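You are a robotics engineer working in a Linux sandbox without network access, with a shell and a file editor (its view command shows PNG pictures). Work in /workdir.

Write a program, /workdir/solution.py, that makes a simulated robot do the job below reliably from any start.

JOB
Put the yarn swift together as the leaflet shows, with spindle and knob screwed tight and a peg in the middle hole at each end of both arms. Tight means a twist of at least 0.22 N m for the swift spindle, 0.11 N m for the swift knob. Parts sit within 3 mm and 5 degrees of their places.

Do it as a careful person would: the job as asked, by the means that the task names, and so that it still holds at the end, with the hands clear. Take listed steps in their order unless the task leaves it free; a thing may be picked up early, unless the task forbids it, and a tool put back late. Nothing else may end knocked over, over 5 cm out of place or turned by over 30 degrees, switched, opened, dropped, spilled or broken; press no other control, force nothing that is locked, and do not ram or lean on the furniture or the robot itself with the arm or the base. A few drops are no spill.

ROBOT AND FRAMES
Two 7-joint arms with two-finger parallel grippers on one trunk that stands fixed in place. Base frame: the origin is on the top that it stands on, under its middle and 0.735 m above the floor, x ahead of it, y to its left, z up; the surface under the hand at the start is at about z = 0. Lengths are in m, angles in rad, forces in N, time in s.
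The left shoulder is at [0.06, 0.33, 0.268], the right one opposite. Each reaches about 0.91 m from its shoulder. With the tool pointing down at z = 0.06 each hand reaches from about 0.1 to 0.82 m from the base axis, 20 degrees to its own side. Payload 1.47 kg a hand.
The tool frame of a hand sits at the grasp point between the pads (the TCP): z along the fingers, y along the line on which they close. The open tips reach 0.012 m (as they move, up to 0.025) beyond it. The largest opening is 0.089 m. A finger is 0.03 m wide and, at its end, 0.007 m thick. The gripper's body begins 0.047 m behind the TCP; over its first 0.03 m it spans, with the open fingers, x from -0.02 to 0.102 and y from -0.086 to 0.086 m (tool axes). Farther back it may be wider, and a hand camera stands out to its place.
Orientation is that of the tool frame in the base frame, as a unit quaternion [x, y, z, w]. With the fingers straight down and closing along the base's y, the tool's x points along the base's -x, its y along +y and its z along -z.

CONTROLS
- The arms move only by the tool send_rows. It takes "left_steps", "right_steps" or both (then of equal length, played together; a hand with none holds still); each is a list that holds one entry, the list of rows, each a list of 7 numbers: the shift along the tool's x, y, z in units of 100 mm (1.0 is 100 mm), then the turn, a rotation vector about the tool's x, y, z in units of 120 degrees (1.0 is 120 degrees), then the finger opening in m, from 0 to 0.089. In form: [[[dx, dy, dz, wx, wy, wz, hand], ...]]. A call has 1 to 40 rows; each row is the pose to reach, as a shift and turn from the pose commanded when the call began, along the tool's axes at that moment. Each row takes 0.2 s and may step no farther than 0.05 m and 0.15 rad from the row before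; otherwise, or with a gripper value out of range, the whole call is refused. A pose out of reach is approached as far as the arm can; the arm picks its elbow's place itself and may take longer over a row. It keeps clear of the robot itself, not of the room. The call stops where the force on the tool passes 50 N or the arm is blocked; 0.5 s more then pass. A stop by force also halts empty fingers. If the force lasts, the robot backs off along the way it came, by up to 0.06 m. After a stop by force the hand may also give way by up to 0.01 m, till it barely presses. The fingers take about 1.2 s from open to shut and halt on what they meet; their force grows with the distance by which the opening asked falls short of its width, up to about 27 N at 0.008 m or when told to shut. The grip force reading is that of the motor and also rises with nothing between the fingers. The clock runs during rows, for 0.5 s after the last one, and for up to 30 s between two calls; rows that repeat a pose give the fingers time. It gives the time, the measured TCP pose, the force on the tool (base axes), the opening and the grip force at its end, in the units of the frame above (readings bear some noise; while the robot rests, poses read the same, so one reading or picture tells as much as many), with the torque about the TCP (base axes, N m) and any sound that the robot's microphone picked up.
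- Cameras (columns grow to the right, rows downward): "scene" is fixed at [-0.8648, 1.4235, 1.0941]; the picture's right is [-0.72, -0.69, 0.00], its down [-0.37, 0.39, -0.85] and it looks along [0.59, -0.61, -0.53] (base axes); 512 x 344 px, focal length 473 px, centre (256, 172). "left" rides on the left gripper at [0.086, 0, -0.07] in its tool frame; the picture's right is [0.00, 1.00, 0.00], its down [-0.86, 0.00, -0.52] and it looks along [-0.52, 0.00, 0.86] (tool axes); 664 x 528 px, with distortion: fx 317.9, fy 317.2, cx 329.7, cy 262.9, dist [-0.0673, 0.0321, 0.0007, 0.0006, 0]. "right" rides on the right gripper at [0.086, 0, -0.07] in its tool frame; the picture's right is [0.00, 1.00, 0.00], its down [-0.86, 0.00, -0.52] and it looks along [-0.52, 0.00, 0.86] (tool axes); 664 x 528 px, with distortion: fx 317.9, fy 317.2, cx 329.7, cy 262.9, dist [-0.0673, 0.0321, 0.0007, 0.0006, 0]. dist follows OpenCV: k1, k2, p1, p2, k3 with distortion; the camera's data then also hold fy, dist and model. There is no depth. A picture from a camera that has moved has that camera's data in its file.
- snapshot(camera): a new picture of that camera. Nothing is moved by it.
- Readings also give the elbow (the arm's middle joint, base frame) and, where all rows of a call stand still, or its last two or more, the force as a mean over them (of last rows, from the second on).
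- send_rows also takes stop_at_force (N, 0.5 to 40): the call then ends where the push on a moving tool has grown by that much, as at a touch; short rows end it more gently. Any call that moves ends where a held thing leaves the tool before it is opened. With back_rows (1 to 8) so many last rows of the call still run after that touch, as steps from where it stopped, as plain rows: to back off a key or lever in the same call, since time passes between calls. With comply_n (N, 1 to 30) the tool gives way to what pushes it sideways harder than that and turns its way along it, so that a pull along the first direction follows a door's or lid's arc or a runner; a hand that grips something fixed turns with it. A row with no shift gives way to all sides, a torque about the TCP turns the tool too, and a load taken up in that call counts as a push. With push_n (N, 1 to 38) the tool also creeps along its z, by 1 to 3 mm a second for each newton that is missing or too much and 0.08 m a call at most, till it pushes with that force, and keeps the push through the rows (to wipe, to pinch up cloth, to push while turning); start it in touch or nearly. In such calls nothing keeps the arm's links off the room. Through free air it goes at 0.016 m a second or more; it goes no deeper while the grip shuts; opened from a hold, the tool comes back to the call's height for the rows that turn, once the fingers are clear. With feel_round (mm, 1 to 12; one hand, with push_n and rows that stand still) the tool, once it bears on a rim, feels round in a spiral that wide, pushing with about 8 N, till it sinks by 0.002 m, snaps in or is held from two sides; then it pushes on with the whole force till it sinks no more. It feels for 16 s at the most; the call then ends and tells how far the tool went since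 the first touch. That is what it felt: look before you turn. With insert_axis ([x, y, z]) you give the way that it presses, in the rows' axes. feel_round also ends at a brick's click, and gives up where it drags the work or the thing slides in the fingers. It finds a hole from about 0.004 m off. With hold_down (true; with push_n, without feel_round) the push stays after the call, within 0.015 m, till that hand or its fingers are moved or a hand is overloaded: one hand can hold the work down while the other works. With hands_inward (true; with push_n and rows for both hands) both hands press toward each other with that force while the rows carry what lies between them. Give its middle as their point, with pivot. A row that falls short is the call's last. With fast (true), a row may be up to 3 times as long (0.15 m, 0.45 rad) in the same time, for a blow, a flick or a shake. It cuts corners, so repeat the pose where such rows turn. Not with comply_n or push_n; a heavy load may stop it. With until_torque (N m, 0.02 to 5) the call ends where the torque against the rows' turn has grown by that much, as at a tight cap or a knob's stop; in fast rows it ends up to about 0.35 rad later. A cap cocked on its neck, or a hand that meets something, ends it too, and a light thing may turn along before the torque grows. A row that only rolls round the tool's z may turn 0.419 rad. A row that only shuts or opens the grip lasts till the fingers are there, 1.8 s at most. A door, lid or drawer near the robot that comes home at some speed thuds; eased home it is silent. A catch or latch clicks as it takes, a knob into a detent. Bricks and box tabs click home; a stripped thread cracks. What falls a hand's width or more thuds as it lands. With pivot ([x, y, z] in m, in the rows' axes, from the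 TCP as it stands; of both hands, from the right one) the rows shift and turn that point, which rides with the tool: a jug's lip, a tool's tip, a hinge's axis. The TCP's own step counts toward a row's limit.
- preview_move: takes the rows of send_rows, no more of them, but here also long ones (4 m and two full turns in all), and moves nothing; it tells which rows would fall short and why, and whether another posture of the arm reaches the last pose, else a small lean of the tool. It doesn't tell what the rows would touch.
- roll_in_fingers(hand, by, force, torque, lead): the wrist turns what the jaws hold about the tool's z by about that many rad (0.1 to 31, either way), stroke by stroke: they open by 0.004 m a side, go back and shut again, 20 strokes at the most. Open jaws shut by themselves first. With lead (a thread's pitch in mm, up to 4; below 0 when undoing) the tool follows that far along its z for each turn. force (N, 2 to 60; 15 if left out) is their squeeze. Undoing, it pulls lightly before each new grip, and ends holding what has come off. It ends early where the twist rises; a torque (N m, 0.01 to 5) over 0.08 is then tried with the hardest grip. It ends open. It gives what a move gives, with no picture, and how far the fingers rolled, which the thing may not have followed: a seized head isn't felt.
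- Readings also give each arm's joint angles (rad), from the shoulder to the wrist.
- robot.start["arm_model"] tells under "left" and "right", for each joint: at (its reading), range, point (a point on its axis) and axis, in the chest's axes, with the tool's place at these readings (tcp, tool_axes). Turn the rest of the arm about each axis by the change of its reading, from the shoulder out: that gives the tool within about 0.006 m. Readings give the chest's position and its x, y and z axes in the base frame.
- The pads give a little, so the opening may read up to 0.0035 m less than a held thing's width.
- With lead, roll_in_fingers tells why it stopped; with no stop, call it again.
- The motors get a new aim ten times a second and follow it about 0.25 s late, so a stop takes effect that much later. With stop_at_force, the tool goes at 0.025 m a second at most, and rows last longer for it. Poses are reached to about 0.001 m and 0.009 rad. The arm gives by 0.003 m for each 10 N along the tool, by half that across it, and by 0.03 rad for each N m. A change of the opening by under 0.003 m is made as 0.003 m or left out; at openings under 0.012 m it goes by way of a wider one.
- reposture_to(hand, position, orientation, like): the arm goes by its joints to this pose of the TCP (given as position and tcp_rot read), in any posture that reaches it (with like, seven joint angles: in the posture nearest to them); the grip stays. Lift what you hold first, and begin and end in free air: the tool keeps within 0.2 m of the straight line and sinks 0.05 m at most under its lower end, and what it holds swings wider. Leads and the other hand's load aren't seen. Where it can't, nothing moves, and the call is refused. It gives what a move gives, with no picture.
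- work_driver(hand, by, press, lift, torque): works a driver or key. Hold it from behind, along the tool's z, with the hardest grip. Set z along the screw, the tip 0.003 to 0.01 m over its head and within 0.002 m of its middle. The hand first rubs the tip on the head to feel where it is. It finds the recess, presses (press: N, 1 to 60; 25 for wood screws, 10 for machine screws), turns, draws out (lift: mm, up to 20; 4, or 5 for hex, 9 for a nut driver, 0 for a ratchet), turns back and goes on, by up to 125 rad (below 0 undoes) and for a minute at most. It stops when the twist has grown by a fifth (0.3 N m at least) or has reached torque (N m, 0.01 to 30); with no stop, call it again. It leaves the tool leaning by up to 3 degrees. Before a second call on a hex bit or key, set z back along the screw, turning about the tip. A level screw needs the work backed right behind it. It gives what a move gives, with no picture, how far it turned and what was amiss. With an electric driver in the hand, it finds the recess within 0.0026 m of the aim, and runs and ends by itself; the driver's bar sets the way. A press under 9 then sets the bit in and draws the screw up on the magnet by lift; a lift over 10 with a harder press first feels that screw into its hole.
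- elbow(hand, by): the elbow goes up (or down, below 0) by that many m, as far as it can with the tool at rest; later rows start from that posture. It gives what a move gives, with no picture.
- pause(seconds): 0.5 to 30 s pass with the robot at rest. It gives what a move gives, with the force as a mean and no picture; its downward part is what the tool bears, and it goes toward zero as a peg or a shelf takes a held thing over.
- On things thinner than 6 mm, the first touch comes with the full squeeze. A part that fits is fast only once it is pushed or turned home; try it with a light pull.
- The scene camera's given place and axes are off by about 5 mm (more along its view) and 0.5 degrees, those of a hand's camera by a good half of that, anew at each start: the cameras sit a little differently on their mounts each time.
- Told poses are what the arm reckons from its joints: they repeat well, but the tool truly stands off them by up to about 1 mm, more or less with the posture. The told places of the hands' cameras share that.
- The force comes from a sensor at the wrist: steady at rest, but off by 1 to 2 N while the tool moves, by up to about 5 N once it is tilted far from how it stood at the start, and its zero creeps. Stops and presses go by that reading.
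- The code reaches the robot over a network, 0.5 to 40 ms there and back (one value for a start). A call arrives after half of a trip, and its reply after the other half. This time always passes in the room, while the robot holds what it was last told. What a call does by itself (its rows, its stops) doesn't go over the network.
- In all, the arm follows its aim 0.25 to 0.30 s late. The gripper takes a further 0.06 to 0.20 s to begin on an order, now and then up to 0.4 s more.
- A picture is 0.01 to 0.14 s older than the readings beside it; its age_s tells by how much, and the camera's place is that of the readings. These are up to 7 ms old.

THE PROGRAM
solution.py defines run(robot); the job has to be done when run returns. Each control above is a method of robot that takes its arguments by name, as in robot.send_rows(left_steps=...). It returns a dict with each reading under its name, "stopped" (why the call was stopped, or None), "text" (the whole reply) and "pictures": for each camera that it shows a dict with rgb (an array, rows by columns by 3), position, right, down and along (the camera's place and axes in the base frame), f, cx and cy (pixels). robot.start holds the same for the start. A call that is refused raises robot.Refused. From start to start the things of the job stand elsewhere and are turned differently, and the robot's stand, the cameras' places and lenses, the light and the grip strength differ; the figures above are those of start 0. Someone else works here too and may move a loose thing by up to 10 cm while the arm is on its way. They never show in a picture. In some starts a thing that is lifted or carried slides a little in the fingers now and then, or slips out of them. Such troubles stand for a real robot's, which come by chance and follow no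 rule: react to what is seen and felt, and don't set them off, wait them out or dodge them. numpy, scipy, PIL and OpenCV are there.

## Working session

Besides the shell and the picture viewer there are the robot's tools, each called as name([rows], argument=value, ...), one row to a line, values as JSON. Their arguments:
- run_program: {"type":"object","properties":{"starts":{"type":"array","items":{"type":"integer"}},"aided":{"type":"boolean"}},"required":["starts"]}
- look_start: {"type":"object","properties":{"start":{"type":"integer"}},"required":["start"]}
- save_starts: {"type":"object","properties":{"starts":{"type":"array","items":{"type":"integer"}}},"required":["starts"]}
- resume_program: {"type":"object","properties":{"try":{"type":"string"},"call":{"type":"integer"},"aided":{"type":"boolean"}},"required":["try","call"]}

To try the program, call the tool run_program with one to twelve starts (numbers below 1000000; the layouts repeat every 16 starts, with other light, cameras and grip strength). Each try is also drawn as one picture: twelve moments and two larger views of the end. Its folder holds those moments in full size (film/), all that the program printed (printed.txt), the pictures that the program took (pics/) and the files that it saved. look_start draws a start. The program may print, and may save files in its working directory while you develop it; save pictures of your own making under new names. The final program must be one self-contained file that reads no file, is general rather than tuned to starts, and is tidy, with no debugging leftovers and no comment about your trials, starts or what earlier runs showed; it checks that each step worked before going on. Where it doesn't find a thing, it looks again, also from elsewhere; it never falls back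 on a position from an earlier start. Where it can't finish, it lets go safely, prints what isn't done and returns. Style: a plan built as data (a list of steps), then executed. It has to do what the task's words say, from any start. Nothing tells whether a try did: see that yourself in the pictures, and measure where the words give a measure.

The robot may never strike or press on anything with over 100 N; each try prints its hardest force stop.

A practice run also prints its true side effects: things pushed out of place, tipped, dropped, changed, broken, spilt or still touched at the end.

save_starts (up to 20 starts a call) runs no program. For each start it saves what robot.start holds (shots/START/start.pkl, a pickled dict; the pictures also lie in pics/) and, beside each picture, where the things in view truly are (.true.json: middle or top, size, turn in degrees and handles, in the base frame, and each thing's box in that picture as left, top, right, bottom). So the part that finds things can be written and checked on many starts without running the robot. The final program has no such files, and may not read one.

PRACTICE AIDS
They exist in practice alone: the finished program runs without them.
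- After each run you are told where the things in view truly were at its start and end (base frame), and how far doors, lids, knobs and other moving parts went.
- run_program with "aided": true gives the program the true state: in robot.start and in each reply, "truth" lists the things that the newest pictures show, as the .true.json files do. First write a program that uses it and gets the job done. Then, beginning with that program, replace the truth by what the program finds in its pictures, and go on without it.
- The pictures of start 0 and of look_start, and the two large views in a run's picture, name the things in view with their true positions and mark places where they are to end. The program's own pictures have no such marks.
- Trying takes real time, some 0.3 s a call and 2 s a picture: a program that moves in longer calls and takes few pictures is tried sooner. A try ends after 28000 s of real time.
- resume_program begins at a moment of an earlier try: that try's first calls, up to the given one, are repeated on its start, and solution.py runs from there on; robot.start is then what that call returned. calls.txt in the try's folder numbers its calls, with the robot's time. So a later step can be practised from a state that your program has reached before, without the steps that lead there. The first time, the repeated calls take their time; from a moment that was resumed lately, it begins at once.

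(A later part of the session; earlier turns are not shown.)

```bash
cd /workdir && cat src/e_work.py
```

```text
# ---------------------------------------------------------------- handling parts

YAWS = np.arange(24) * PI / 12
TIP = finger_reach(0.0)
HOVER = 0.05    # how far above a grasp the hand stops to look
PITCHES = (0, -0.25, 0.25, -0.42, 0.42, -0.55, 0.55, 0.75, 0.95)
# The height at which a standing part is gripped, and how far the finger tips go beyond that.
GRIP_POINTS = {RING: (0.004, 0.003), KNOB: (0.008, 0.003), SPINDLE: (0.008, 0.003), PEG: (0.08, 0.022)}
SLIDES = [pose((x, 0, z), (0, turn, 0)) for x, z, turn in box((-0.007, 0, 0.007), (0, 0.006), (-0.15, 0, 0.15))]


@dataclass
class Option:
    """A tool pose that would serve for something."""
    cost: float
    hand: Hand
    tcp: np.ndarray
    above: float = HOVER        # the height from which the hand comes down to it
    opening: float = None       # of the fingers, if it is to change
    part: Part = None           # that is to be gripped
    direct: bool = False        # whether the part can go from this grip straight to its place

    @property
    def hover(self):
        return shift(z=self.above) @ self.tcp

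    def like(self, other):
        return self.hand is other.hand and close(self.tcp, other.tcp)


def grips(part):
    """Ways to take a part as it lies: the tool's pose, how much higher it may stand, its drawback, if it is direct."""
    shape, frame, axis = part.shape, part.pose, part.pose[:3, 2]
    if shape.length:
        along = pose(part.middle, (0, 0, heading(frame[:3, 0]))) @ about(y=-math.asin(frame[2, 0]))
        for end, (offset, drawback) in itertools.product((0, PI), ((0.038, 0), (0.055, 0.5), (0.0, 0.2))):
            yield (along @ about(z=end) @ shift(offset, 0, TIP + 0.003 - shape.height / 2) @ tool(0), 0.006, drawback,
                   offset > 0 and tilt(frame) < 0.25)
    elif axis[2] > 0.6:
        (height, beyond), leaning = GRIP_POINTS[shape], tilt(frame) > 0.09
        centre = apply(frame, [(0, 0, height)])[0]
        for yaw, pitch in itertools.product(heading(axis) + np.array([0, PI]) if leaning else YAWS, PITCHES):
            for offset in (0,) if shape is PEG else (0.011,) if pitch > 0.6 else (0, -0.008, 0.008):
                square = not leaning and abs(pitch) + 30 * abs(offset) < (0.5 if shape is RING else 0.1)
                yield (pose(centre) @ tool(yaw, pitch) @ shift(offset, 0, beyond - TIP), 0.0035,
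                       abs(pitch) + 20 * abs(offset), shape is PEG or square)
    else:
        centre = apply(frame, [(0, 0, 0.05 if shape is PEG else shape.height / 2)])[0]
        for end, pitch in itertools.product((PI, 0), PITCHES):
            slope = math.asin(axis[2]) - pitch      # of the tool, once the part is upright
            yield (pose(centre) @ tool(heading(axis) + end, pitch) @ shift(z=-0.014), 0.012, 3 * abs(slope - 0.35),
                   end == PI and 0.2 < slope < 0.6 and shape is not KNOB)


def pinched(part):
    """A part's pose in the tool's frame, once the closing pads have centred and squared it."""
    axis = part.pose[:3, 1 if part.shape.length else 2]
    wanted = axis * ((0, 1, 0) if part.shape.length else (1, 0, 1))
    return pose(part.middle * (1, 0, 1), np.cross(axis, wanted / norm(wanted))) @ shift(*-part.middle) @ part.pose


def turns(shape):
    """The turns about its axis that leave a part looking the same."""
    return [about(z=yaw) for yaw in ((0, PI) if shape.length else YAWS)]


def in_the_way(part, bar):
    """Whether a loose part lies under a bar's place, or so near it that the fingers would find no room."""
    return bar.gap(part.skin(), 2) < 0.008 or bar.gap([part.middle], 2) < part.shape.width / 2 + 0.03


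class Bench:
    """The two hands at the table: seeing, taking and setting down."""

    def __init__(self, robot, parts):
        self.scene = Scene(parts)
        self.parts = self.scene.parts
        self.left, self.right = self.hands = [Hand(robot, side) for side in SHOULDERS]

    def other(self, hand):
        return self.left if hand is self.right else self.right

    def mounted(self):
        return [part for part in self.scene.known() if part.base]

    # Getting about

    def route(self, hand, goal):
        for margin in (0.014, 0.001):
            terrain = Terrain(self.scene, margin, *filter(None, [hand.load]), extra=self.other(hand).solids())
            if poses := hand.route(goal, terrain):
                return poses
        raise Setback(f'the {hand.side} hand has no clear way')

    def park(self, hand):
        """Move a hand out to its side, unless it is holding something."""
        rest = hand.unpolar(0.42, 1.4 * hand.outward, 0.33, -PI)
        if hand.opening > 0 and apart(hand.tcp, rest)[0] > 0.03:
            hand.play(self.route(hand, rest))

    def travel(self, hand, goal):
        self.park(self.other(hand))
        hand.play(self.route(hand, goal))

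    def first_in_reach(self, options, what, failed=()):
        """The cheapest of the options that the arm can reach, leaving out those like one that has failed."""
        failed = list(failed)
        for option in sorted((each for each in options if each.cost < math.inf), key=lambda each: each.cost):
            if len(failed) < 150 and not any(map(option.like, failed)):
                hand = option.hand
                self.park(self.other(hand))
                with contextlib.suppress(Setback):
                    if hand.reaches(self.route(hand, option.hover) + [option.tcp], option.opening or hand.opening):
                        return option
                failed.append(option)
        raise Setback(f'no hand has a free way {what}')

    # Seeing

    def survey(self, radius=0.37):
        """Pictures of the whole table, by hand."""
        views = {}
        for hand in self.hands:
            for azimuth in (1.15, 0.4, -0.35, -1.1):
                self.travel(hand, hand.unpolar(radius, azimuth * hand.outward, 0.33, -PI) @ about(y=0.1))
                views.setdefault(hand, []).append(hand.look())
        return views

    def calibrate(self, hand, foot, views):
        """Find how the camera sits on the hand, by looking at the foot from all round."""
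        azimuth = heading(foot.middle - hand.shoulder)
        for twist, height in ((-2.6, 0.2), (-0.8, 0.1), (-2.2, 0.075), (-3.8, 0.075), (-5.3, 0.1)):
            self.travel(hand, shift(*foot.middle[:2], height) @ tool(azimuth + twist))
            views = views + [hand.look()]
        hand.mount[:] = 0
        found = fit([foot.at(squared(foot))], views, FLAT, reach=14, mount=hand.mount)
        if min(found.share(view=len(views) - k) for k in range(1, 6)) < 0.3 or found.quality < 0.7:
            hand.mount[:] = 0
            raise Setback(f'the {hand.side} camera does not see the {foot.name} in the same place from all sides')

    def locate(self, part, hand):
        """Measure a loose part from where the hand stands; if it is not where it was, look farther and farther."""
        views = [hand.look()]
        found = measure(part, views, self.scene.known(part), reach=14)
        if found.quality < 0.7:
            nearby = self.scene.search(part, views, around=part.middle, radius=0.15)
            found = nearby if nearby and nearby.quality > found.quality else found
        if found.quality > 0.55:
            part.pose = found.pose
        else:
            self.seek(part)

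    def overlook(self, place):
        """Two pictures of a place, from well above it."""
        hand = min(self.hands, key=lambda hand: abs(norm((place - hand.shoulder)[:2]) - 0.33))
        radius, azimuth = hand.polar(pose(place))[:2]
        views = []
        for turn in (-0.2, 0.2):
            self.travel(hand, hand.unpolar(np.clip(radius + 0.03, 0.27, 0.55), azimuth + turn, 0.26, -PI + 2 * turn))
            views.append(hand.look())
        return views

    def seek(self, part):
        """Find a part that is missing: first from above its last place, then all over the table."""
        found, part.astray = None, False
        if part.pose is not None:
            last, part.pose = part.middle, None
            found = self.scene.search(part, self.overlook(last), around=last)
        for radius in (0.3, 0.45):
            found = found or self.scene.search(part, sum(self.survey(radius).values(), []))
        if found is None:
            raise Setback(f'the {part.name} is nowhere to be seen')
        part.pose = found.pose

    def sight_swift(self, views, moves=(np.eye(4),)):
        """Measure where the swift stands and how its arms are swung.  Moves are guesses at how it was shifted."""
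        parts = [part for part in self.mounted() if part.shape is not PEG]
        pegs = [(part, inv(part.base.pose) @ part.pose) for part in self.mounted() if part.shape is PEG]

        def attempt(move, swing):
            guess = [part.at(move @ part.pose @ about(z=swing * (part.shape in ARMS))) for part in parts]
            return fit(guess, views, LEVEL, swing=0.1, reach=14, others=self.scene.known(*parts))

        found = max((attempt(move, 0) for move in moves), key=Fit.share)
        if found.share() < 0.6 and any(part.shape in ARMS for part in parts):
            found = max([found] + [attempt(moves[0], swing) for swing in np.arange(-0.75, 0.8, 0.1)], key=Fit.share)
        if found.share() < 0.45:
            raise Setback('the swift is not seen where it stood')
        for part, fitted in zip(parts, found.parts):
            part.pose = fitted.pose
        for peg, offset in pegs:
            peg.pose = peg.base.pose @ offset

    def find_swift(self):
        """Look for the swift from above, also some way from where it stood."""
        foot = self.parts['lower foot']
        views = self.overlook(foot.middle)
        try:
            self.sight_swift(views)
        except Setback:
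            loose = Scene([part for part in self.scene.known() if not part.base], self.scene.board)
            moves = [frame @ about(z=yaw) @ inv(foot.pose) for yaw in np.arange(4) * PI / 2
                     for frame in loose.candidates(foot, UPRIGHT, views, foot.middle, 0.15)]
            self.sight_swift(views, [np.eye(4)] + [move for move in moves if move[0, 0] > 0.7])

    def sight_load(self, hand, view):
        """Measure how the load sits in the fingers; it is taken to have slid only where that fits clearly better."""
        load, pads = hand.load, hand.tcp @ shift(z=0.015)

        def attempt(slide, slack):
            guess = load.at(pads @ slide @ inv(pads) @ load.pose)
            return fit([guess], [view], slack, pads, reach=11, others=self.scene.known(load))

        found = attempt(np.eye(4), IN_FINGERS)
        slid = max((attempt(slide, SLIDING) for slide in (SLIDES if found.quality < 0.75 else [np.eye(4)])),
                   key=lambda each: each.quality)
        found = slid if slid.quality > found.quality + 0.15 else found
        if found.share() < 0.3:
            raise Setback(f'the {load.name} is not seen in the fingers as it was taken')
        load.pose, hand.grip = found.pose, inv(hand.tcp) @ found.pose

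    def in_place(self, part, views):
        """Whether a mounted part is seen where it belongs."""
        found = fit([part], views, IN_PLACE, reach=8, others=self.scene.known(part))
        return found.share() > 0.4 and apart(found.pose, part.pose)[0] < 0.003 and tilt(found.pose) < 0.07

    # Taking and setting down

    def grasp_options(self, part, seat, hands):
        terrain, options = Terrain(self.scene, 0.003, part), []
        seats = np.array([(part.pose if seat is None else seat) @ turn for turn in turns(part.shape)])
        for tcp, spare, drawback, direct in grips(part):
            for gap, cramped in ((0.018, 0), (0.009, 0.6)):
                opening = round(part.shape.width + gap + 0.004 * (part.shape is PEG), 3)
                points = np.vstack([gripper_points(opening), gripper_points(part.shape.width)])
                rise = max(0.0008 - terrain.clearance(apply(tcp, points)), 0)
                if rise <= spare:
                    break
            else:
                continue
            tcp = shift(z=rise) @ tcp
            for hand in hands:
                cost = hand.strain(tcp)
                if cost < math.inf:
                    onward = min(hand.strain(each) for each in seats @ inv(part.pose) @ tcp) if direct else math.inf
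                    distance, angle = apart(hand.aim, shift(z=HOVER) @ tcp)
                    cost += drawback + cramped + 100 * rise + min(onward, 4) + min(10 * distance + angle, 0.5)
                    options.append(Option(cost, hand, tcp, opening=opening, part=part, direct=onward < 4))
        return options

    def pick(self, part, hands, seat=None, alike=()):
        """Pick the part up, in a grip from which it can go to its seat if there is one.

        If one of the alike parts is easier to take, the two change names.
        """
        if part.pose is None or part.astray:
            self.seek(part)
        what, failed = f'to the {part.name}', []
        for _ in range(6):
            options = [option for each in (part, *alike) for option in self.grasp_options(each, seat, hands)]
            planned = self.first_in_reach(options, what, failed)
            part.pose, planned.part.pose, hand = planned.part.pose, part.pose, planned.hand
            self.travel(hand, planned.hover)
            hand.set_opening(planned.opening)
            self.locate(part, hand)
            options = [each for each in self.grasp_options(part, seat, [hand]) if close(each.hover, hand.aim)]
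            try:
                grasp = self.first_in_reach(options, what)
            except Setback:
                failed.append(planned)
                continue
            hand.set_opening(grasp.opening)
            self.close_on(hand, part, grasp.tcp)
            hand.rise(0.02, step=0.005)
            return grasp
        raise Setback(f'no grasp on the {part.name} holds good at a close look')

    def close_on(self, hand, part, tcp):
        """Come down round the part, see that it is still there, and grip it."""
        hand.descend(tcp, f'the {part.name}')
        found = fit([part], [hand.look()], BETWEEN_FINGERS, shift(*part.middle), reach=8, others=self.scene.known(part))
        if found.share() < 0.3 or apart(found.pose, part.pose)[0] > 0.005:
            raise Setback(f'the {part.name} is not between the fingers')
        opening = hand.opening
        hand.set_opening(0.0)
        if not -0.004 < hand.width - part.shape.width < 0.005:
            width = hand.width
            hand.set_opening(opening)
            raise Setback(f'the fingers closed to {width * 1000:.0f} mm, which is not the width of the {part.name}')
        hand.load, hand.grip, hand.taken_at = part, pinched(part.at(inv(hand.tcp) @ found.pose)), hand.tcp

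    def release(self, hand):
        hand.load = None
        hand.set_opening(round(hand.width + 0.014, 3))

    def laying_options(self, hand):
        """Ways to lay the load, level or tilted as it was taken, on a spot of the board that the swift will not need."""
        part, terrain = hand.load, Terrain(self.scene, 0.018, hand.load)
        body = np.vstack([hand.body(), gripper_points(round(hand.width + 0.014, 3))])
        site = [Part('arm', LOWER_ARM, self.parts['lower foot'].pose @ about(z=yaw)) for yaw in (0, PI / 2)]
        taken = part.at(hand.taken_at @ hand.grip)
        level = part.at(squared(taken, dip=0))
        yaws = YAWS[::3] - heading(taken.pose[:3, 0]) * bool(part.shape.length)
        spots = apply(self.scene.board.pose, box(np.arange(-0.4, 0.41, 0.04), np.arange(-0.11, 0.12, 0.037), (0,)))
        for drawback, lying in enumerate([level] if close(level.pose, taken.pose) else [level, taken]):
            centred = shift(*-lying.middle[:2], BOARD_TOP - apply(lying.pose, part.shape.corners)[:, 2].min()) @ lying.pose
            for spot, yaw in itertools.product(spots, yaws):
                laid = part.at(pose(spot, (0, 0, yaw)) @ centred)
                tcp = laid.pose @ inv(hand.grip)
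                strain = hand.strain(tcp)
                if (strain < math.inf and terrain.clearance(apply(tcp, body)) > -0.003
                        and not any(in_the_way(laid, arm) for arm in site) and self.scene.off_board(laid.skin()).max() < 0):
                    distance, angle = apart(hand.aim, tcp)
                    crowding = 20 * max(0.28 - min(norm((spot - each)[:2]) for each in SHOULDERS.values()), 0)
                    yield Option(2 * drawback + strain + crowding + 3 * distance + 0.2 * angle, hand, tcp, 0.025)

    def set_down(self, hand):
        """Put the load out of the hand: a standing peg back into its hole, anything else on a free spot."""
        part = hand.load
        if part.shape is PEG and tilt(hand.taken_at @ hand.grip) < 0.6:
            spot = Option(0, hand, hand.taken_at, 0.025)
        else:
            spot = self.first_in_reach(self.laying_options(hand), f'to set the {part.name} down')
        self.travel(hand, spot.hover)
        hand.lower(spot.tcp[2, 3] - 0.008, 3, 0.002)
        self.release(hand)
        part.pose = squared(part.at(spot.tcp @ hand.grip))
        hand.rise(HOVER)
        self.locate(part, hand)

    def fetch(self, part, seat, hands):
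        """Get the part into a hand that can seat it; set it down and take it anew if the first grip will not do."""
        alike = [each for each in self.scene.known(part) if each.shape is part.shape and not each.base]
        for _ in range(3):
            grasp = self.pick(part, hands, seat, alike)
            if grasp.direct:
                return grasp.hand
            self.set_down(grasp.hand)
        raise Setback(f'the {part.name} cannot be gripped so that it reaches its place')
```

```bash
cd /workdir && cat src/f_job.py
```

```text
# ---------------------------------------------------------------- the job

RADII = np.array([0, 0.6, 1.1, 1.6, 1.0, 0.4, 1.4, 2.0, 2.6, 2.0, 1.3, 0.6]) / 1000    # of the circles that seek a hole
PRELOAD = 0.0015            # how far the hand aims below a rim while it circles
SEATED = 0.0018             # a part that stops less than this above its rest is in
STROKE = (-0.75, -5.45)     # the tool's twist at the beginning and the end of a screwing stroke
TRIES = 3                   # to put a part in, each after a fresh look
ATTEMPTS = 4                # for each step


class Job(Bench):
    """The steps that the plan is made of."""
    home = None     # the pose in which the lower foot was found

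    def take_stock(self, step):
        """Find the board and all the parts."""
        views = self.survey()
        every = sum(views.values(), [])
        self.scene.find_board(every)
        foot = self.parts['lower foot']
        found = self.scene.search(foot, every, around=self.scene.board.middle, radius=0.13)
        if found is None:
            raise Setback('the lower foot is not seen on the board')
        foot.pose = found.pose
        for hand in self.hands:
            self.calibrate(hand, foot, views[hand])
        for part in self.parts.values():
            if part.shape is not RACK:
                found = self.scene.search(part, every)
                part.pose = found.pose if found else part.pose
        self.scene.find_board(every)
        pegs = np.array([part.pose[:2, 3] for part in self.scene.known() if part.shape is PEG])
        if len(pegs) > 1:
            row = np.linalg.svd(pegs - pegs.mean(0))[2][0]
            self.parts['rack'].pose = pose((*pegs.mean(0), BOARD_TOP), (0, 0, heading(row)))
        backward = foot.pose[:3, 0] @ self.scene.board.pose[:3, 0] < 0
        self.home = foot.pose = squared(foot) @ about(z=PI * backward)
        foot.base = self.scene.board

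    # Putting a part on

    def seat(self, step):
        return self.parts[step.on].pose @ step.offset

    def put(self, step):
        """Bring a part to its seat, and see that it sits there."""
        part, seat, partner = self.parts[step.part], self.seat(step), self.partner(step)
        if not part.base:
            self.make_room(part.at(seat))
            uncrossed = [hand for hand in self.hands if not partner or hand.outward * (seat - partner.pose)[1, 3] > -0.15]
            hand = self.fetch(part, seat, uncrossed)
            self.insert(hand, step)
            self.sight_swift(views := [hand.look()])
            if self.in_place(part, views):
                return
        if not self.still_on(part):
            raise Setback(f'the {part.name} is not seen in its place')

    def still_on(self, part):
        """Whether a mounted part is seen in its place from above; if not, it counts as loose again."""
        self.sight_swift(views := self.overlook(part.middle))
        if not self.in_place(part, views):
            part.base = None
        return part.base is not None

    def make_room(self, bar):
        """Clear loose parts away from where a bar is to go."""
        for other in self.scene.known(bar) if bar.shape.length else ():
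            if not other.base and other.shape not in (BLOCK, RACK) and in_the_way(other, bar):
                self.set_down(self.pick(other, self.hands).hand)

    def choose_seating(self, hand, step):
        """How to turn the load on its seat, so that the hand has room and reach."""
        terrain, options, here = Terrain(self.scene, 0.004, hand.load), [], hand.polar(hand.aim, hand.twist)
        for turn in turns(hand.load.shape):
            tcp = shift(z=step.rest) @ self.seat(step) @ turn @ inv(hand.grip)
            if terrain.clearance(apply(tcp, gripper_points(round(hand.width + 0.014, 3)))) > -0.003:
                there = hand.polar(tcp)
                cost = hand.strain(tcp) + 0.1 * abs(there[1] + there[3] - here[1] - here[3])
                if hand.load.shape is KNOB:     # leave the wrist a whole stroke
                    cost += abs(there[3] - STROKE[0])
                if hand.load.shape is PEG:      # an arm's rocking is best seen from its side
                    cost += 0.5 * abs(tcp[:3, 0] @ self.seat(step)[:3, 0])
                options.append(Option(cost, hand, tcp, step.entry - step.rest + 0.03))
        tcp = self.first_in_reach(options, f'to the place of the {step.part}').tcp
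        return inv(shift(z=step.rest) @ self.seat(step)) @ tcp @ hand.grip

    def insert(self, hand, step):
        """Sight the load and its seat in one picture, bring them together and let go."""
        part = hand.load
        for _ in range(TRIES):
            turn = self.choose_seating(hand, step)
            self.travel(hand, shift(z=step.entry + 0.03) @ self.seat(step) @ turn @ inv(hand.grip))
            if self.partner(step) and self.other(hand).opening > 0:
                self.hold_peg(self.other(hand), self.partner(step))
            view, free_force = hand.look(), hand.force
            self.sight_load(hand, view)
            self.sight_swift([view])
            goal = self.seat(step) @ turn @ inv(hand.grip)
            hand.glide(shift(z=step.entry + 0.004) @ goal, 0.01)
            if step.enter(self, hand, step, free_force):
                break
            hand.rise(goal[2, 3] + step.entry + 0.01 - hand.aim[2, 3], 0.004)
        else:
            raise Setback(f'the {part.name} does not go into its place')
        self.release(hand)
        part.pose, part.base = shift(z=step.rest) @ self.seat(step), self.parts[step.on]
        hand.rise(HOVER)
        self.empty_hands()

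    def feel_in(self, hand, step, free_force):
        """Lower the load till it rests; where it catches, circle with a light push till it sinks."""
        floor, caught = (hand.tcp - hand.load.pose + self.seat(step))[2, 3] + step.rest, math.inf
        while hand.lower(floor - 0.003, 3, 0.001) and hand.tcp[2, 3] > floor + SEATED:
            if hand.tcp[2, 3] < caught - 0.0012:
                caught, centre, laps = hand.tcp[2, 3], shift(z=-PRELOAD) @ hand.aim, zip(RADII, RADII[1:])
            for first, last in laps:
                hand.circle(centre, first, last)
                if hand.force[2] - free_force[2] < 1.2:
                    break
            else:
                hand.ease(free_force)
                return False
            hand.ease(free_force)
        hand.ease(free_force)
        return True

    def catch_thread(self, hand, step, free_force):
        """Feel the load onto its thread and give it a first turn; it is on if it then holds against a light pull."""
        if not self.feel_in(hand, step, free_force):
            return False
        hand.roll(hand.twist - STROKE[1], 0.12, push_n=5, until_torque=0.15)
        hand.ease(free_force)
        holds = hand.send(line(hand.aim, shift(z=0.005) @ hand.aim, 0.0005), stop_at_force=2)
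        hand.ease(free_force)
        return holds

    def steer_in(self, hand, step, _):
        """Lower a peg into a free arm.  That rocks on the spindle at the least push, so a touch is seen, not felt."""
        peg, arm = hand.load, self.parts[step.on]

        def offset():
            """The hole's place, and the way to it from the peg's tip."""
            seen = fit([arm], [hand.look()], ROCKING, others=self.scene.known(arm))
            if seen.share() < 0.4:
                raise Setback(f'the {arm.name} is not seen under the {peg.name}')
            hole = (seen.pose @ step.offset)[:3, 3]
            return hole[2], hole - apply(peg.pose, [(0, 0, -step.entry)])[0]

        self.sight_load(hand, hand.look())
        level, way = offset()
        top = hand.tcp[2, 3] + way[2]
        for depth in (0.0065, step.entry - 0.0015):
            for radius in RADII[:8]:
                centre = shift(*way[:2], top - depth - hand.aim[2, 3]) @ hand.aim
                hand.send(line(hand.aim, centre, 0.001), stop_at_force=3)
                if radius:
                    hand.circle(centre, radius, 0)
                height, way = offset()
                if height > level - 0.001:
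                    break
            else:
                return False
            way = np.zeros(3)
        for _ in range(7):      # till the shoulder bears on the arm
            hand.send([shift(z=-0.0007) @ hand.aim])
            if offset()[0] < level - 0.0006:
                return True
        return False

    def enter_peg(self, hand, step, free_force):
        held = self.other(hand).opening == 0
        return (self.feel_in if held else self.steer_in)(hand, step, free_force)

    def partner(self, step):
        """The peg, if there is one, that already stands in the arm on which the step puts another."""
        return next((part for part in self.mounted() if part.shape is PEG and part.base.name == step.on), None)

    def hold_peg(self, hand, peg):
        """Grip a peg where it stands, so that its arm cannot rock and shake it out."""
        grasp = self.first_in_reach(self.grasp_options(peg, None, [hand]), f'to hold the {peg.name}')
        grip = inv(peg.pose) @ grasp.tcp
        self.travel(hand, grasp.hover)
        hand.set_opening(grasp.opening)
        self.sight_swift([hand.look()])
        self.close_on(hand, peg, peg.pose @ grip)
        hand.load = None

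    # Screwing

    def on_axis(self, hand, part, twist):
        """The tool's pose for turning a standing part."""
        place = apply(part.pose, [(0, 0, 0.008 + TIP)])[0]
        return pose(place) @ tool(heading(place - hand.shoulder) + twist)

    def turner(self, part):
        return min(self.hands, key=lambda hand: hand.strain(self.on_axis(hand, part, -PI)))

    def straddle(self, hand, part, twist):
        """Come down round a mounted part, with open fingers."""
        self.travel(hand, shift(z=HOVER) @ self.on_axis(hand, part, twist))
        hand.set_opening(part.shape.width + 0.016)
        self.sight_swift([hand.look()])
        hand.descend(self.on_axis(hand, part, twist), f'the {part.name}')

    def let_go(self, hand):
        self.release(hand)
        hand.aim = hand.tcp
        hand.rise(HOVER)

    def screw(self, step):
        """Turn a part down its thread, stroke by stroke, till it comes to bear on its seat."""
        part = self.parts[step.part]
        hand = self.turner(part)
        self.straddle(hand, part, STROKE[0])
        for _ in range(14):
            hand.set_opening(0.0)
            if hand.roll(hand.twist - STROKE[1], 0.12, push_n=7, until_torque=0.15):
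                break
            hand.set_opening(part.shape.width + 0.012)
            part.pose = shift(z=max(self.seat(step)[2, 3] - part.pose[2, 3], -0.0009)) @ part.pose
            hand.aim = hand.tcp
            hand.roll(hand.twist - STROKE[0], 0.4)
            hand.glide(self.on_axis(hand, part, STROKE[0]))
        else:
            raise Setback(f'the {part.name} turns and turns without coming to bear')
        self.let_go(hand)
        part.pose = self.seat(step)
        self.sight_swift(views := [hand.look()])
        if not self.in_place(part, views) and not self.in_place(part, self.overlook(part.middle)):
            raise Setback(f'the {part.name} has stopped turning, but is not seen down on its seat')

    def centre(self, step):
        """If the swift has crept over the board, slide it back by the part on its axis."""
        part, foot = self.parts[step.part], self.parts['lower foot']
        distance, angle = apart(foot.pose, self.home)
        if distance > 0.002 or angle > 0.03:
            hand = self.turner(part)
            self.straddle(hand, part, np.clip(hand.twist, STROKE[1], STROKE[0]))
            hand.set_opening(0.0)
            move = self.home @ inv(foot.pose)
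            hand.play(line(hand.aim, move @ hand.aim, 0.002, 0.02))
            self.let_go(hand)
            for each in self.mounted():
                each.pose = move @ each.pose
            self.sight_swift([hand.look()])

    def steady(self):
        """Hold a foot by its end, leaning away from the middle.  Returns the hand that holds it."""
        feet, options = [self.parts['lower foot'], self.parts['upper foot']], []
        terrain = Terrain(self.scene, 0.003, *feet)
        for hand, foot, end, pitch in itertools.product(self.hands, feet, (0, PI), (-0.4, -0.25, -0.55)):
            tcp = foot.pose @ about(z=end) @ shift(0.1, 0, 0.018) @ tool(PI, pitch) @ shift(z=-0.015)
            side = hand.outward * (tcp - foot.pose)[1, 3]
            if side > -0.03 and terrain.clearance(apply(tcp, gripper_points(0.048))) > 0:
                turner = self.other(hand).strain(self.on_axis(self.other(hand), feet[0], -PI))
                options.append(Option(hand.strain(tcp) + turner + abs(pitch + 0.4) - 15 * side, hand, tcp))
        hold = self.first_in_reach(options, 'to hold the feet')
        hand, grip = hold.hand, inv(feet[0].pose) @ hold.tcp
        self.travel(hand, hold.hover)
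        hand.set_opening(0.048)
        self.sight_swift([hand.look()])
        hand.descend(feet[0].pose @ grip, 'the foot')
        hand.set_opening(0.0)
        return hand

    def tighten(self, step):
        """Twist a part till it bears the torque.  The feet are kept still by the other hand, or by a push."""
        part, holder, options = self.parts[step.part], None if step.push else self.steady(), []
        for hand, twist in itertools.product([self.other(holder)] if holder else self.hands, np.arange(-4.9, -0.7, 0.3)):
            tcp = self.on_axis(hand, part, twist)
            cost = hand.strain(tcp) + apart(hand.aim, tcp)[0]
            if holder:      # keep the camera on the far side
                cost += 10 * (tcp @ about(z=0.2))[:3, 0] @ (holder.tcp - tcp)[:3, 3]
            options.append(Option(cost, hand, tcp))
        chosen = self.first_in_reach(options, f'to the {part.name}')
        hand, twist = chosen.hand, chosen.hand.polar(chosen.tcp)[3]
        self.straddle(hand, part, twist)
        push = {'push_n': step.push} if step.push else {}
        for torque in step.torques:     # a weak grip slips before it reaches the first
            hand.set_opening(0.0)
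            if tight := hand.roll(0.48, 0.012, until_torque=torque, **push):
                break
            self.release(hand)
            hand.glide(self.on_axis(hand, part, twist))
        for each in filter(None, (hand, holder)):
            self.let_go(each)
            self.park(each)
        if not tight:
            self.screw(step)
            raise Setback(f'the {part.name} did not bear the twist')

    # Finishing

    def square_arms(self, step):
        """Press on the arms beside the knob, and swing them till they lie over the feet."""
        foot, knob = self.parts['lower foot'], self.parts['knob']
        arms = [part for part in self.mounted() if part.shape in ARMS]
        for _ in range(4):
            swing = np.mean([wrap(heading(arm.pose[:3, 0]) - heading(foot.pose[:3, 0]), PI / 2) for arm in arms])
            if abs(swing) < 0.035:
                return
            hand = self.turner(knob)
            self.straddle(hand, knob, -PI)
            hand.lower(arms[0].pose[2, 3] + arms[0].shape.height + TIP - 0.006, 3, 0.001)
            hand.roll(swing, 0.02, push_n=8)
            hand.aim = hand.tcp
            hand.rise(HOVER, 0.005)
            for arm in arms:
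                arm.pose = arm.pose @ about(z=-swing)
            self.sight_swift([hand.look()])
        raise Setback('the arms do not stay over the feet')

    def recount(self):
        """Find again any peg that has left its hole."""
        for peg in [part for part in self.mounted() if part.shape is PEG and not self.still_on(part)]:
            self.seek(peg)

    def inspect(self, step):
        """See that all the pegs still stand; put back those that do not, and then look again."""
        self.recount()
        missing = [each for each in step.steps if not self.parts[each.part].base]
        for each in missing:
            self.put(each)
        if missing:
            raise Setback('pegs had left their holes')

    def empty_hands(self):
        for hand in self.hands:
            hand.aim = hand.tcp
            if hand.load is None and hand.opening == 0:
                self.let_go(hand)
        for hand in self.hands:
            if hand.load is not None:
                self.set_down(hand)

    def carry_out(self, step):
        """Do a step; after a setback, start it anew with empty hands and a fresh look.  Returns whether it is done."""
        for attempt in range(ATTEMPTS):
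            try:
                if attempt:
                    self.empty_hands()
                if attempt and self.mounted():
                    self.find_swift()
                    self.recount()
                step.action(self, step)
                return True
            except (Setback, self.left.robot.Refused) as setback:
                print(f'{step}: {setback}')
        return False

    def withdraw(self):
        """Leave with empty hands; a load that finds no free spot is lowered where it is till it rests."""
        try:
            self.empty_hands()
        except Setback as setback:
            print(setback)
        for hand in self.hands:
            try:
                if hand.load is not None:
                    hand.lower(0.0, 3, 0.003)
                    self.let_go(hand)
                self.park(hand)
            except Setback as setback:
                print(setback)


@dataclass
class Step:
    action: object
    part: str = ''
    on: str = ''                    # the part that it is placed by
    offset: np.ndarray = None       # its place in that part's frame
    entry: float = 0.0              # how far above its place it meets the rim or the tip
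    rest: float = 0.0               # how far above its place it comes to rest on a thread
    enter: object = Job.feel_in     # how it is brought home from there
    torques: tuple = ()             # the twist to reach, and the least that will do
    push: float = 0.0
    steps: tuple = ()               # whose work is looked over

    def __str__(self):
        return f"{self.action.__name__.replace('_', ' ')} {self.part}".strip()


PARTS = {'lower foot': LOWER_FOOT, 'upper foot': UPPER_FOOT, 'lower arm': LOWER_ARM, 'upper arm': UPPER_ARM,
         **{f'peg {k}': PEG for k in range(1, 5)}, 'spindle': SPINDLE, 'knob': KNOB,
         'lower ring': RING, 'upper ring': RING, 'block': BLOCK, 'rack': RACK}
CROSSWISE = about(z=PI / 2)
SPINDLE_PLACE = ('spindle', 'lower foot', shift(z=0.022))
KNOB_PLACE = ('knob', 'spindle', shift(z=0.0584))
PEG_STEPS = tuple(Step(Job.put, f'peg {k}', arm, shift(end * PEG_HOLES[1], 0, 0.018), entry=0.016, enter=Job.enter_peg)
                  for k, (arm, end) in enumerate(itertools.product(('lower arm', 'upper arm'), (-1, 1)), 1))

PLAN = [
    Step(Job.take_stock),
    Step(Job.put, 'upper foot', 'lower foot', CROSSWISE, entry=0.022),
    Step(Job.put, *SPINDLE_PLACE, entry=0.0165, rest=0.0063),
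    Step(Job.screw, *SPINDLE_PLACE),
    Step(Job.centre, *SPINDLE_PLACE),
    Step(Job.tighten, *SPINDLE_PLACE, torques=(0.4, 0.3)),
    Step(Job.put, 'lower ring', 'spindle', shift(z=0.0244), entry=0.0446),
    Step(Job.put, 'lower arm', 'lower foot', shift(z=0.0544), entry=0.0366),
    Step(Job.put, 'upper arm', 'lower arm', CROSSWISE, entry=0.0276),
    Step(Job.put, 'upper ring', 'spindle', shift(z=0.0504), entry=0.0186),
    Step(Job.put, *KNOB_PLACE, entry=0.0106, rest=0.0074, enter=Job.catch_thread),
    Step(Job.screw, *KNOB_PLACE),
    Step(Job.centre, *KNOB_PLACE),
    Step(Job.tighten, *KNOB_PLACE, torques=(0.21, 0.16), push=10),
    Step(Job.square_arms),
    *PEG_STEPS,
    Step(Job.square_arms),
    Step(Job.inspect, steps=PEG_STEPS),
]


def run(robot):
    job = Job(robot, [Part(name, shape) for name, shape in PARTS.items()])
    left_over = list(itertools.dropwhile(job.carry_out, PLAN))
    job.withdraw()
    print('Not done: ' + ', '.join(map(str, left_over)) if left_over else 'The swift is put together.')
```

```bash
cd /workdir && cat mk.py shim.py ed.py lg.py sh.py st.py; ls; ls runs | tail -30; ls /tmp/*.pkl
```

```text
"""mk.py final | mk.py [from=RUN:STEP] [stop=N] [x=FILE]"""
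import sys,glob,base64,pickle
A=dict(a.split('=') if '=' in a else (a,1) for a in sys.argv[1:])
src='\n\n\n'.join(open(f).read().strip('\n') for f in sorted(glob.glob('/workdir/src/*.py')))+'\n'
if 'final' not in A:
    state,call,step='',0,0
    if 'from' in A:
        run,k=A['from'].split(':');raw=open(f'/workdir/runs/{run}/state_{k}.pkl','rb').read();d=pickle.loads(raw)
        state,call,step=base64.b64encode(raw).decode(),d['call'],int(A.get('step',d['step'] if isinstance(d['step'],int) else 99))
        print('resume',run,'call',call,'step',step)
    src+=f"\nRESUME_STATE={state!r}\nRESUME_CALL={call}\nRESUME_STEP={step}\nSTOP_STEP={int(A.get('stop',99))}\n"+open('/workdir/shim.py').read()
    if 'x' in A: src+='\n'+open(A['x']).read()
compile(src,'solution.py','exec');open('/workdir/solution.py','w').write(src)


# ================================================================ DEV SHIM
import pickle, base64, time, traceback, os
np.set_printoptions(precision=4, suppress=True, linewidth=200)
_LOG = open('log.txt', 'w')
def log(*a):
    print(*a, file=_LOG, flush=True)
def _p(T):
    if T is None: return 'None'
    e = Rotation.from_matrix(T[:3, :3]).as_euler('ZYX', degrees=True)
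    return '(%.1f %.1f %.1f y%.1f t%.1f)' % (*(T[:3, 3] * 1000), e[0], np.degrees(tilt(T)))
class _Robot:
    def __init__(s, robot):
        s._r = robot; s.start = robot.start; s.Refused = robot.Refused; s.n = RESUME_CALL; s.shots = []; s.truth = robot.start.get('truth'); s.t = 0
    def __getattr__(s, name):
        def f(**kw):
            r = getattr(s._r, name)(**kw)
            s.n += 1
            if name == 'preview_move':
                if not r['text'].startswith('every'): log('      preview:', r['text'][:240])
                return r
            s.t = r.get('time', s.t)
            if r.get('truth'): s.truth = r['truth']
            if name != 'snapshot':
                side = kw.get('hand') or ('left' if 'left_steps' in kw else 'right')
                o = {k: v for k, v in kw.items() if 'steps' not in k}
                ex = ' | '.join(l for l in r['text'].split('\n') if not l.startswith(('left_', 'right_', 'chest', 'time', 'left joints', 'right joints', 'truth')))
                ex = ex.replace("the force on the tool changed by as much as was asked; the commanded pose now lies on the row's line, as far along as the tool got", 'TOUCH').replace('the torque grew by the amount asked; the commanded pose is now the measured one', 'TORQUE')
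                log('      #%d %.0fs %s %s n%d %s' % (s.n, s.t, name[:4], side[0], len(kw.get(side + '_steps', [[]])[0]), o or ''), np.round(np.array(r[side + '_position']) * 1000, 1), 'w%.1f' % (r[side + '_width'] * 1000),
                    'F', np.round(r[side + '_wrist_force'], 1), 'T', np.round(r[side + '_ft_torque'], 2), ex[:260])
            else:
                s.last = r
            return r
        return f
def _snap(): return {p.name: (p.pose, p.base and p.base.name) for p in JOB.parts.values()}
_look = Hand.look
def _dev_look(s):
    v = _look(s); R = s.robot; pic = dict(R.last['pictures'][s.side])
    pic['rgb'] = cv2.imencode('.jpg', pic['rgb'], [cv2.IMWRITE_JPEG_QUALITY, 97, cv2.IMWRITE_JPEG_SAMPLING_FACTOR, cv2.IMWRITE_JPEG_SAMPLING_FACTOR_444])[1]
    R.shots.append(dict(call=R.n, side=s.side, pic=pic, tcp=s.tcp, w=s.width, mount=s.mount.copy(), truth=R.last.get('truth'), grip=s.grip, load=s.load and s.load.name,
                        before=_snap()))
    log('      #%d shot %d %s' % (R.n, len(R.shots) - 1, s.side)); return v
Hand.look = _dev_look
def terr(part):
    T = JOB.left.robot.truth
    if not T or part.pose is None: return ''
    key = {'lower foot': 'lower swift foot', 'upper foot': 'upper swift foot'}.get(part.name, [w for w in part.name.split() if w not in ('lower', 'upper')][0])
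    T = [x for x in T if key in x['name'] and ('arm' not in part.name or (x['tilt'] > 90) == ('upper' in part.name))]
    if not T: return ''
    c = part.shape.corners; mid = apply(part.pose, [(c.min(0) + c.max(0)) / 2])[0]
    x = min(T, key=lambda x: norm(x['centre'] - mid)); return 'err %s true %s y%.0f t%d' % (np.round((mid - x['centre']) * 1000, 1), x['centre'], x['yaw'], x['tilt'])
def truth(*keys):
    for x in JOB.left.robot.truth or []:
        if any(k in x['name'] for k in keys): log('   T', x['name'], x['centre'], x['yaw'], x['tilt'])
def _after(cls, name, text):
    f = getattr(cls, name, None)
    if f is None: return
    def g(s, *a, **k):
        t0 = time.process_time()
        try: r = f(s, *a, **k)
        except Setback as e:
            log('  !', name, e); raise
        if name in ('locate', 'sight_load', 'sight_swift', 'close_on') and JOB.left.robot.shots: JOB.left.robot.shots[-1]['after'] = _snap()
        try: tx = text(s, r, *a, **k)
        except Exception as e: tx = repr(e)
        log('   ', name, tx, '%.1fs' % (time.process_time() - t0)); return r
    g.__name__ = name
    setattr(cls, name, g)
_fit = fit
FITS = []
def fit(*a, **k):
    global LAST
    LAST = _fit(*a, **k); FITS.append(LAST); del FITS[:-60]
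    if a[2] is ROCKING:
        h = next(h for h in JOB.hands if h.load); tip = apply(h.load.pose, [(0, 0, -0.016)])[0]; t = apply(inv(LAST.pose), [tip])[0]; e = np.sign(t[0])
        log('    rock sh%.2f hole z %.2f  tip radial %.2f tang %.2f depth %.2f' % (LAST.share(), 1000 * apply(LAST.pose, [(e * 0.145, 0, 0.018)])[0, 2], 1000 * (e * t[0] - 0.145), 1000 * e * t[1], 1000 * (0.018 - t[2])))
    return LAST
def chosen(part):
    return next((f for f in FITS[::-1] if any(p.pose is part.pose for p in f.parts)), LAST)
_after(Scene, 'search', lambda s, r, p, *a, **k: (p.name, r and ('q%.2f' % r.quality, _p(r.pose), terr(r.parts[0]))))
_after(Bench, 'calibrate', lambda s, r, h, *a: (h.side, np.round(h.mount * 1000, 1).tolist(), 'q%.2f' % LAST.quality))
_after(Bench, 'locate', lambda s, r, p, h: (p.name, 'q%.2f' % chosen(p).quality, _p(p.pose), terr(p)))
_after(Bench, 'close_on', lambda s, r, h, p, t: (p.name, 'sh%.2f' % LAST.share(), _p(LAST.pose), terr(LAST.parts[0]), 'grip', _p(h.grip)))
_after(Bench, 'sight_load', lambda s, r, h, v: ('sh%.2f q%.2f' % (chosen(h.load).share(), chosen(h.load).quality), 'grip', _p(h.grip), terr(h.load)))
def _sw(s, r, *a):
    L = chosen(s.parts['lower foot'])
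    return ('sh%.2f' % L.share(), [(p.name, '%.2f' % L.share(part=k), _p(p.pose)) for k, p in enumerate(L.parts) if p.shape.length and p.name != 'upper foot'], terr(L.parts[0]))
_after(Bench, 'sight_swift', _sw)
_after(Bench, 'first_in_reach', lambda s, r, o, what, *a: '%s: %s %s c%.2f %s %s' % (what, r.hand.side[0].upper(), np.round(r.hand.polar(r.tcp), 2).tolist(), r.cost, r.opening or '', '' if r.direct or not r.part else 'INDIRECT'))
for _n in ('feel_in', 'catch_thread', 'steer_in', 'enter_peg'):
    _after(Job, _n, lambda s, r, h, st, f: (r, 'over floor %.1f' % (((h.load.pose - s.seat(st))[2, 3] - st.rest) * 1000), 'free', np.round(f, 1)))
_after(Bench, 'in_place', lambda s, r, p, v: (p.name, bool(r), 'sh%.2f' % LAST.share(), 'd%.1f' % (1000 * apart(LAST.pose, p.pose)[0]), _p(LAST.pose), terr(LAST.parts[0])))
_after(Job, 'steady', lambda s, r: r.side)
_after(Job, 'hold_peg', lambda s, r, h, p: (h.side, h.force.round(1)))
ALL_STEPS = list(PLAN)
for _s in PLAN: _s.enter = getattr(Job, _s.enter.__name__)
_after(Bench, 'set_down', lambda s, r, h: '')
_init = Job.__init__
def _dev_init(s, robot, *a):
    global JOB
    _init(s, robot, *a); JOB = s
    if RESUME_STATE:
        st = pickle.loads(base64.b64decode(RESUME_STATE))
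        s.scene.board = Part('board', BOARD, st['board']); s.home = st.get('home', st['parts']['lower foot'][0])
        for n, (T, m, *_) in st['parts'].items():
            if m is True: m = next((x.on for x in ALL_STEPS if x.part == n), 'board')
            if n in s.parts: s.parts[n].pose, s.parts[n].base = T, s.parts.get(m, s.scene.board) if m else None
        for h, d in zip(s.hands, st['hands']):
            h.__dict__.update(d); h.load = h.load and s.parts[h.load]
Job.__init__ = _dev_init
def checkpoint(k):
    s = JOB; n = s.left.robot.n
    if s.scene.board is not None:
        pickle.dump(dict(call=n, step=k, home=s.home, board=s.scene.board.pose, parts=_snap(),
                         hands=[dict(mount=h.mount, aim=h.aim, opening=h.opening, grip=h.grip, taken_at=h.taken_at, load=h.load and h.load.name) for h in s.hands]), open('state_%s.pkl' % k, 'wb'))
    log('=== STEP', k, 'call', n)
SEEN = []
def dump(): pickle.dump(JOB.left.robot.shots, open('shots.pkl', 'wb'))
def _wrap_step(k, st):
    act = st.action
    def a(job, step):
        checkpoint(k if k not in SEEN else '%dr%d' % (k, SEEN.count(k))); SEEN.append(k); log('===', act.__name__, step.part)
        try: act(job, step)
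        except Setback as e:
            log('  !!', e); dump(); raise
        for p in job.mounted(): log('      M', p.name, _p(p.pose), terr(p))
        dump()
    a.__name__ = act.__name__; a.__doc__ = act.__doc__
    st.action = a
_run = run
def run(robot):
    R = _Robot(robot)
    for k, st in enumerate(PLAN): _wrap_step(k, st)
    del PLAN[STOP_STEP:]
    n = len(PLAN)
    del PLAN[:RESUME_STEP]
    t0 = time.process_time()
    try:
        _run(R); checkpoint(n)
        if 'experiment' in globals(): experiment(JOB)
    except Exception:
        log(traceback.format_exc()); print(traceback.format_exc()[-700:])
    finally:
        pickle.dump(R.shots, open('shots.pkl', 'wb'))
        print('calls', R.n, 'shots', len(R.shots), 'sim %.0f cpu %.0f' % (R.t, time.process_time() - t0))
def path(f): return '/workdir/'+(f if '.' in f else f'src/{f}.py')
def sub(f,*pairs):
    f=path(f);s=open(f).read()
    for a,b in zip(pairs[::2],pairs[1::2]):
        assert s.count(a)==1,(f,s.count(a),a)
        s=s.replace(a,b)
    open(f,'w').write(s)
def cut(f,a,b,new):
    f=path(f);s=open(f).read();assert s.count(a)==1,(a,s.count(a));i=s.index(a);j=s.index(b,i+1) if b else len(s)
    open(f,'w').write(s[:i]+new+s[j:])
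"""lg.py RUN from to [all]: compact log between calls"""
import sys,re
run,a,b=sys.argv[1],int(sys.argv[2]),int(sys.argv[3]);al=len(sys.argv)>4;n=0
for l in open(f'/workdir/runs/{run}/log.txt'):
    m=re.match(r'\s+#(\d+) ',l)
    if m: n=int(m.group(1))
    if not a<=n<=b: continue
    if l.startswith('      M') and not (al and sys.argv[4]=='M'): continue
    if m and 'shot' in l: print('  '+l.strip(),end=' ');continue
    if m and not al and '{' not in l and 'stopped' not in l: continue
    if m and not al and 'stopped' not in l and "'stop_at_force': 5}" in l: continue
    l=re.sub(r' T \[[^]]*\]','',l) if not al else l
    l=re.sub(r"\((\w+) hand\)|np\.|'|array| \d+\.\ds$|true \[[^]]*\]",'',l.rstrip())
    l=l.replace('stop_at_force: ','saf').replace('until_torque: ','ut').replace('push_n: ','p').replace('stopped in row ','@').replace('lower ','l').replace('upper ','u').replace('preview: ','pv ').replace(' hand would fall short: ',' ')
    l=re.sub(r' t0\.[0-2]\)',')',l);l=re.sub(r'\s+',' ',l).replace('[ ','[')
    print(l[:int(__import__('os').environ.get('W',210))])
"""sh.py RUN idx[:r:k]... : logged shots with the believed parts (blue on edge / red not)"""
from dev import *
import _all
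def load_shots(run):
    S=pickle.load(open(f'/workdir/runs/{run}/shots.pkl','rb'))
    for s in S:
        if s['pic']['rgb'].ndim<3: s['pic']['rgb']=cv2.imdecode(s['pic']['rgb'],1)
    return S
def vw(s): return View(s['pic'],s['mount'].copy(),s['tcp'],s['w'])
def parts_of(d):
    P={n:Part(n,PARTS.get(n,RACK),T) for n,(T,m) in d.items() if T is not None}
    for n,(T,m) in d.items():
        if m is True: m=next((x.on for x in PLAN if x.part==n),'board')
        if m and n in P: P[n].base=P.get(m,P[n])
    return P
def marked(view,parts,scale=1,gamma=0.75):
    im=draw(view,[],scale,gamma=gamma);S=[silhouettes(view,p) for p in parts]
    for k,p in enumerate(parts):
        o=outline(view,p,S[k],[s for j,g in enumerate(S) if j!=k for s in g])
        if o and len(o[0])>2:
            px=view.project(o[0]);off,st=find_edges(view,px,o[1],o[2],o[4],2)
            for u,a,b in zip(px,off,st): cv2.circle(im,tuple(((u+0.5)*scale-0.5).round().astype(int)),0 if scale<2 else 1,(0,80,255) if abs(a)<1.3 and b>4 else (255,255,0) if b<=4 else (255,0,255),-1)
    return im
if __name__=='__main__':
    S=load_shots(sys.argv[1]);ims=[]
    for a in sys.argv[2:]:
        a=a.split(':');i=int(a[0]);s=S[i];v=vw(s);P=parts_of(s.get('after',s['before']))
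        if len(a)>1:
            r=int(a[1]);k=max(1,round(300/r));im=marked(v,list(P.values()),k)
            c=v.project(P[a[2].replace('_',' ')].middle if len(a)>2 else apply(s['tcp'],[(0,0,0.035)])[0]).round().astype(int);u=min(max(c[0],r),664-r);w=min(max(c[1],r),528-r)
            im=im[(w-r)*k:(w+r)*k,(u-r)*k:(u+r)*k].copy()
        else: im=marked(v,list(P.values()))
        cv2.putText(im,str(i),(5,22),0,0.7,(255,255,255),2);ims.append(im)
    sheet(ims,cols=min(3,len(ims)) if len(ims)!=4 else 2)
from dev import *
import _all
def job_at(run,k):
    st=pickle.load(open(f'/workdir/runs/{run}/state_{k}.pkl','rb'));n=int(run.split('start')[1])%16
    class R:
        start=pickle.load(open(f'/workdir/shots/{n}/start.pkl','rb'))
    J=Job(R,[Part(n,s) for n,s in PARTS.items()]);J.scene.board=Part('board',BOARD,st['board'])
    for n,(T,m,*_) in st['parts'].items():
        if m is True: m=next((x.on for x in PLAN if x.part==n),'board')
        J.parts[n].pose,J.parts[n].base=T,J.parts.get(m,J.scene.board) if m else None
    for h,d in zip(J.hands,st['hands']): h.__dict__.update(d);h.load=h.load and J.parts[h.load];h.tcp=h.aim;h.twist=h.polar(h.aim)[3]
    return J
_all.py
build.py
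dev.py
e1.py
e2.py
e3.py
e4.py
e5.py
e6.py
e7.py
e8.py
ed.py
lg.py
lib0.py
lib1.py
mk.py
mock.py
mont.py
o1.txt
o2.txt
parts1.py
pics
pv.py
pv2.py
runs
sh.py
shim.py
shots
solution.py
src
src_017
src_020
src_027
src_032
st.py
start0
t1.py
t10.py
t11.py
t12.py
t13.py
t14.py
t15.py
t16.py
t17.py
t18.py
t19.py
t2.py
t20.py
t21.py
t22.py
t23.py
t24.py
t25.py
t26.py
t27.py
t28.py
t29.py
t3.py
t30.py
t31.py
t32.py
t33.py
t4.py
t5.py
t6.py
t7.py
t8.py
t9.py
tab.py
tr.sh
vis1.py
x1.py
x18.py
x19.py
x21.py
x22.py
x23.py
x24.py
x25.py
x26.py
x27.py
x28.py
x29.py
x30.py
x31.py
x33.py
x34.py
xw.py
020_start28
020_start29
020_start30
020_start31
021_start19
022_start19
023_start19
024_start19
025_start19
026_start19
027_start19
028_start19
029_start19
030_start19
031_start19
032_start32
032_start33
032_start34
032_start36
032_start38
032_start39
032_start40
032_start41
032_start42
032_start44
032_start45
032_start47
033_start47
034_start39
034_start47
/tmp/loads.pkl
```

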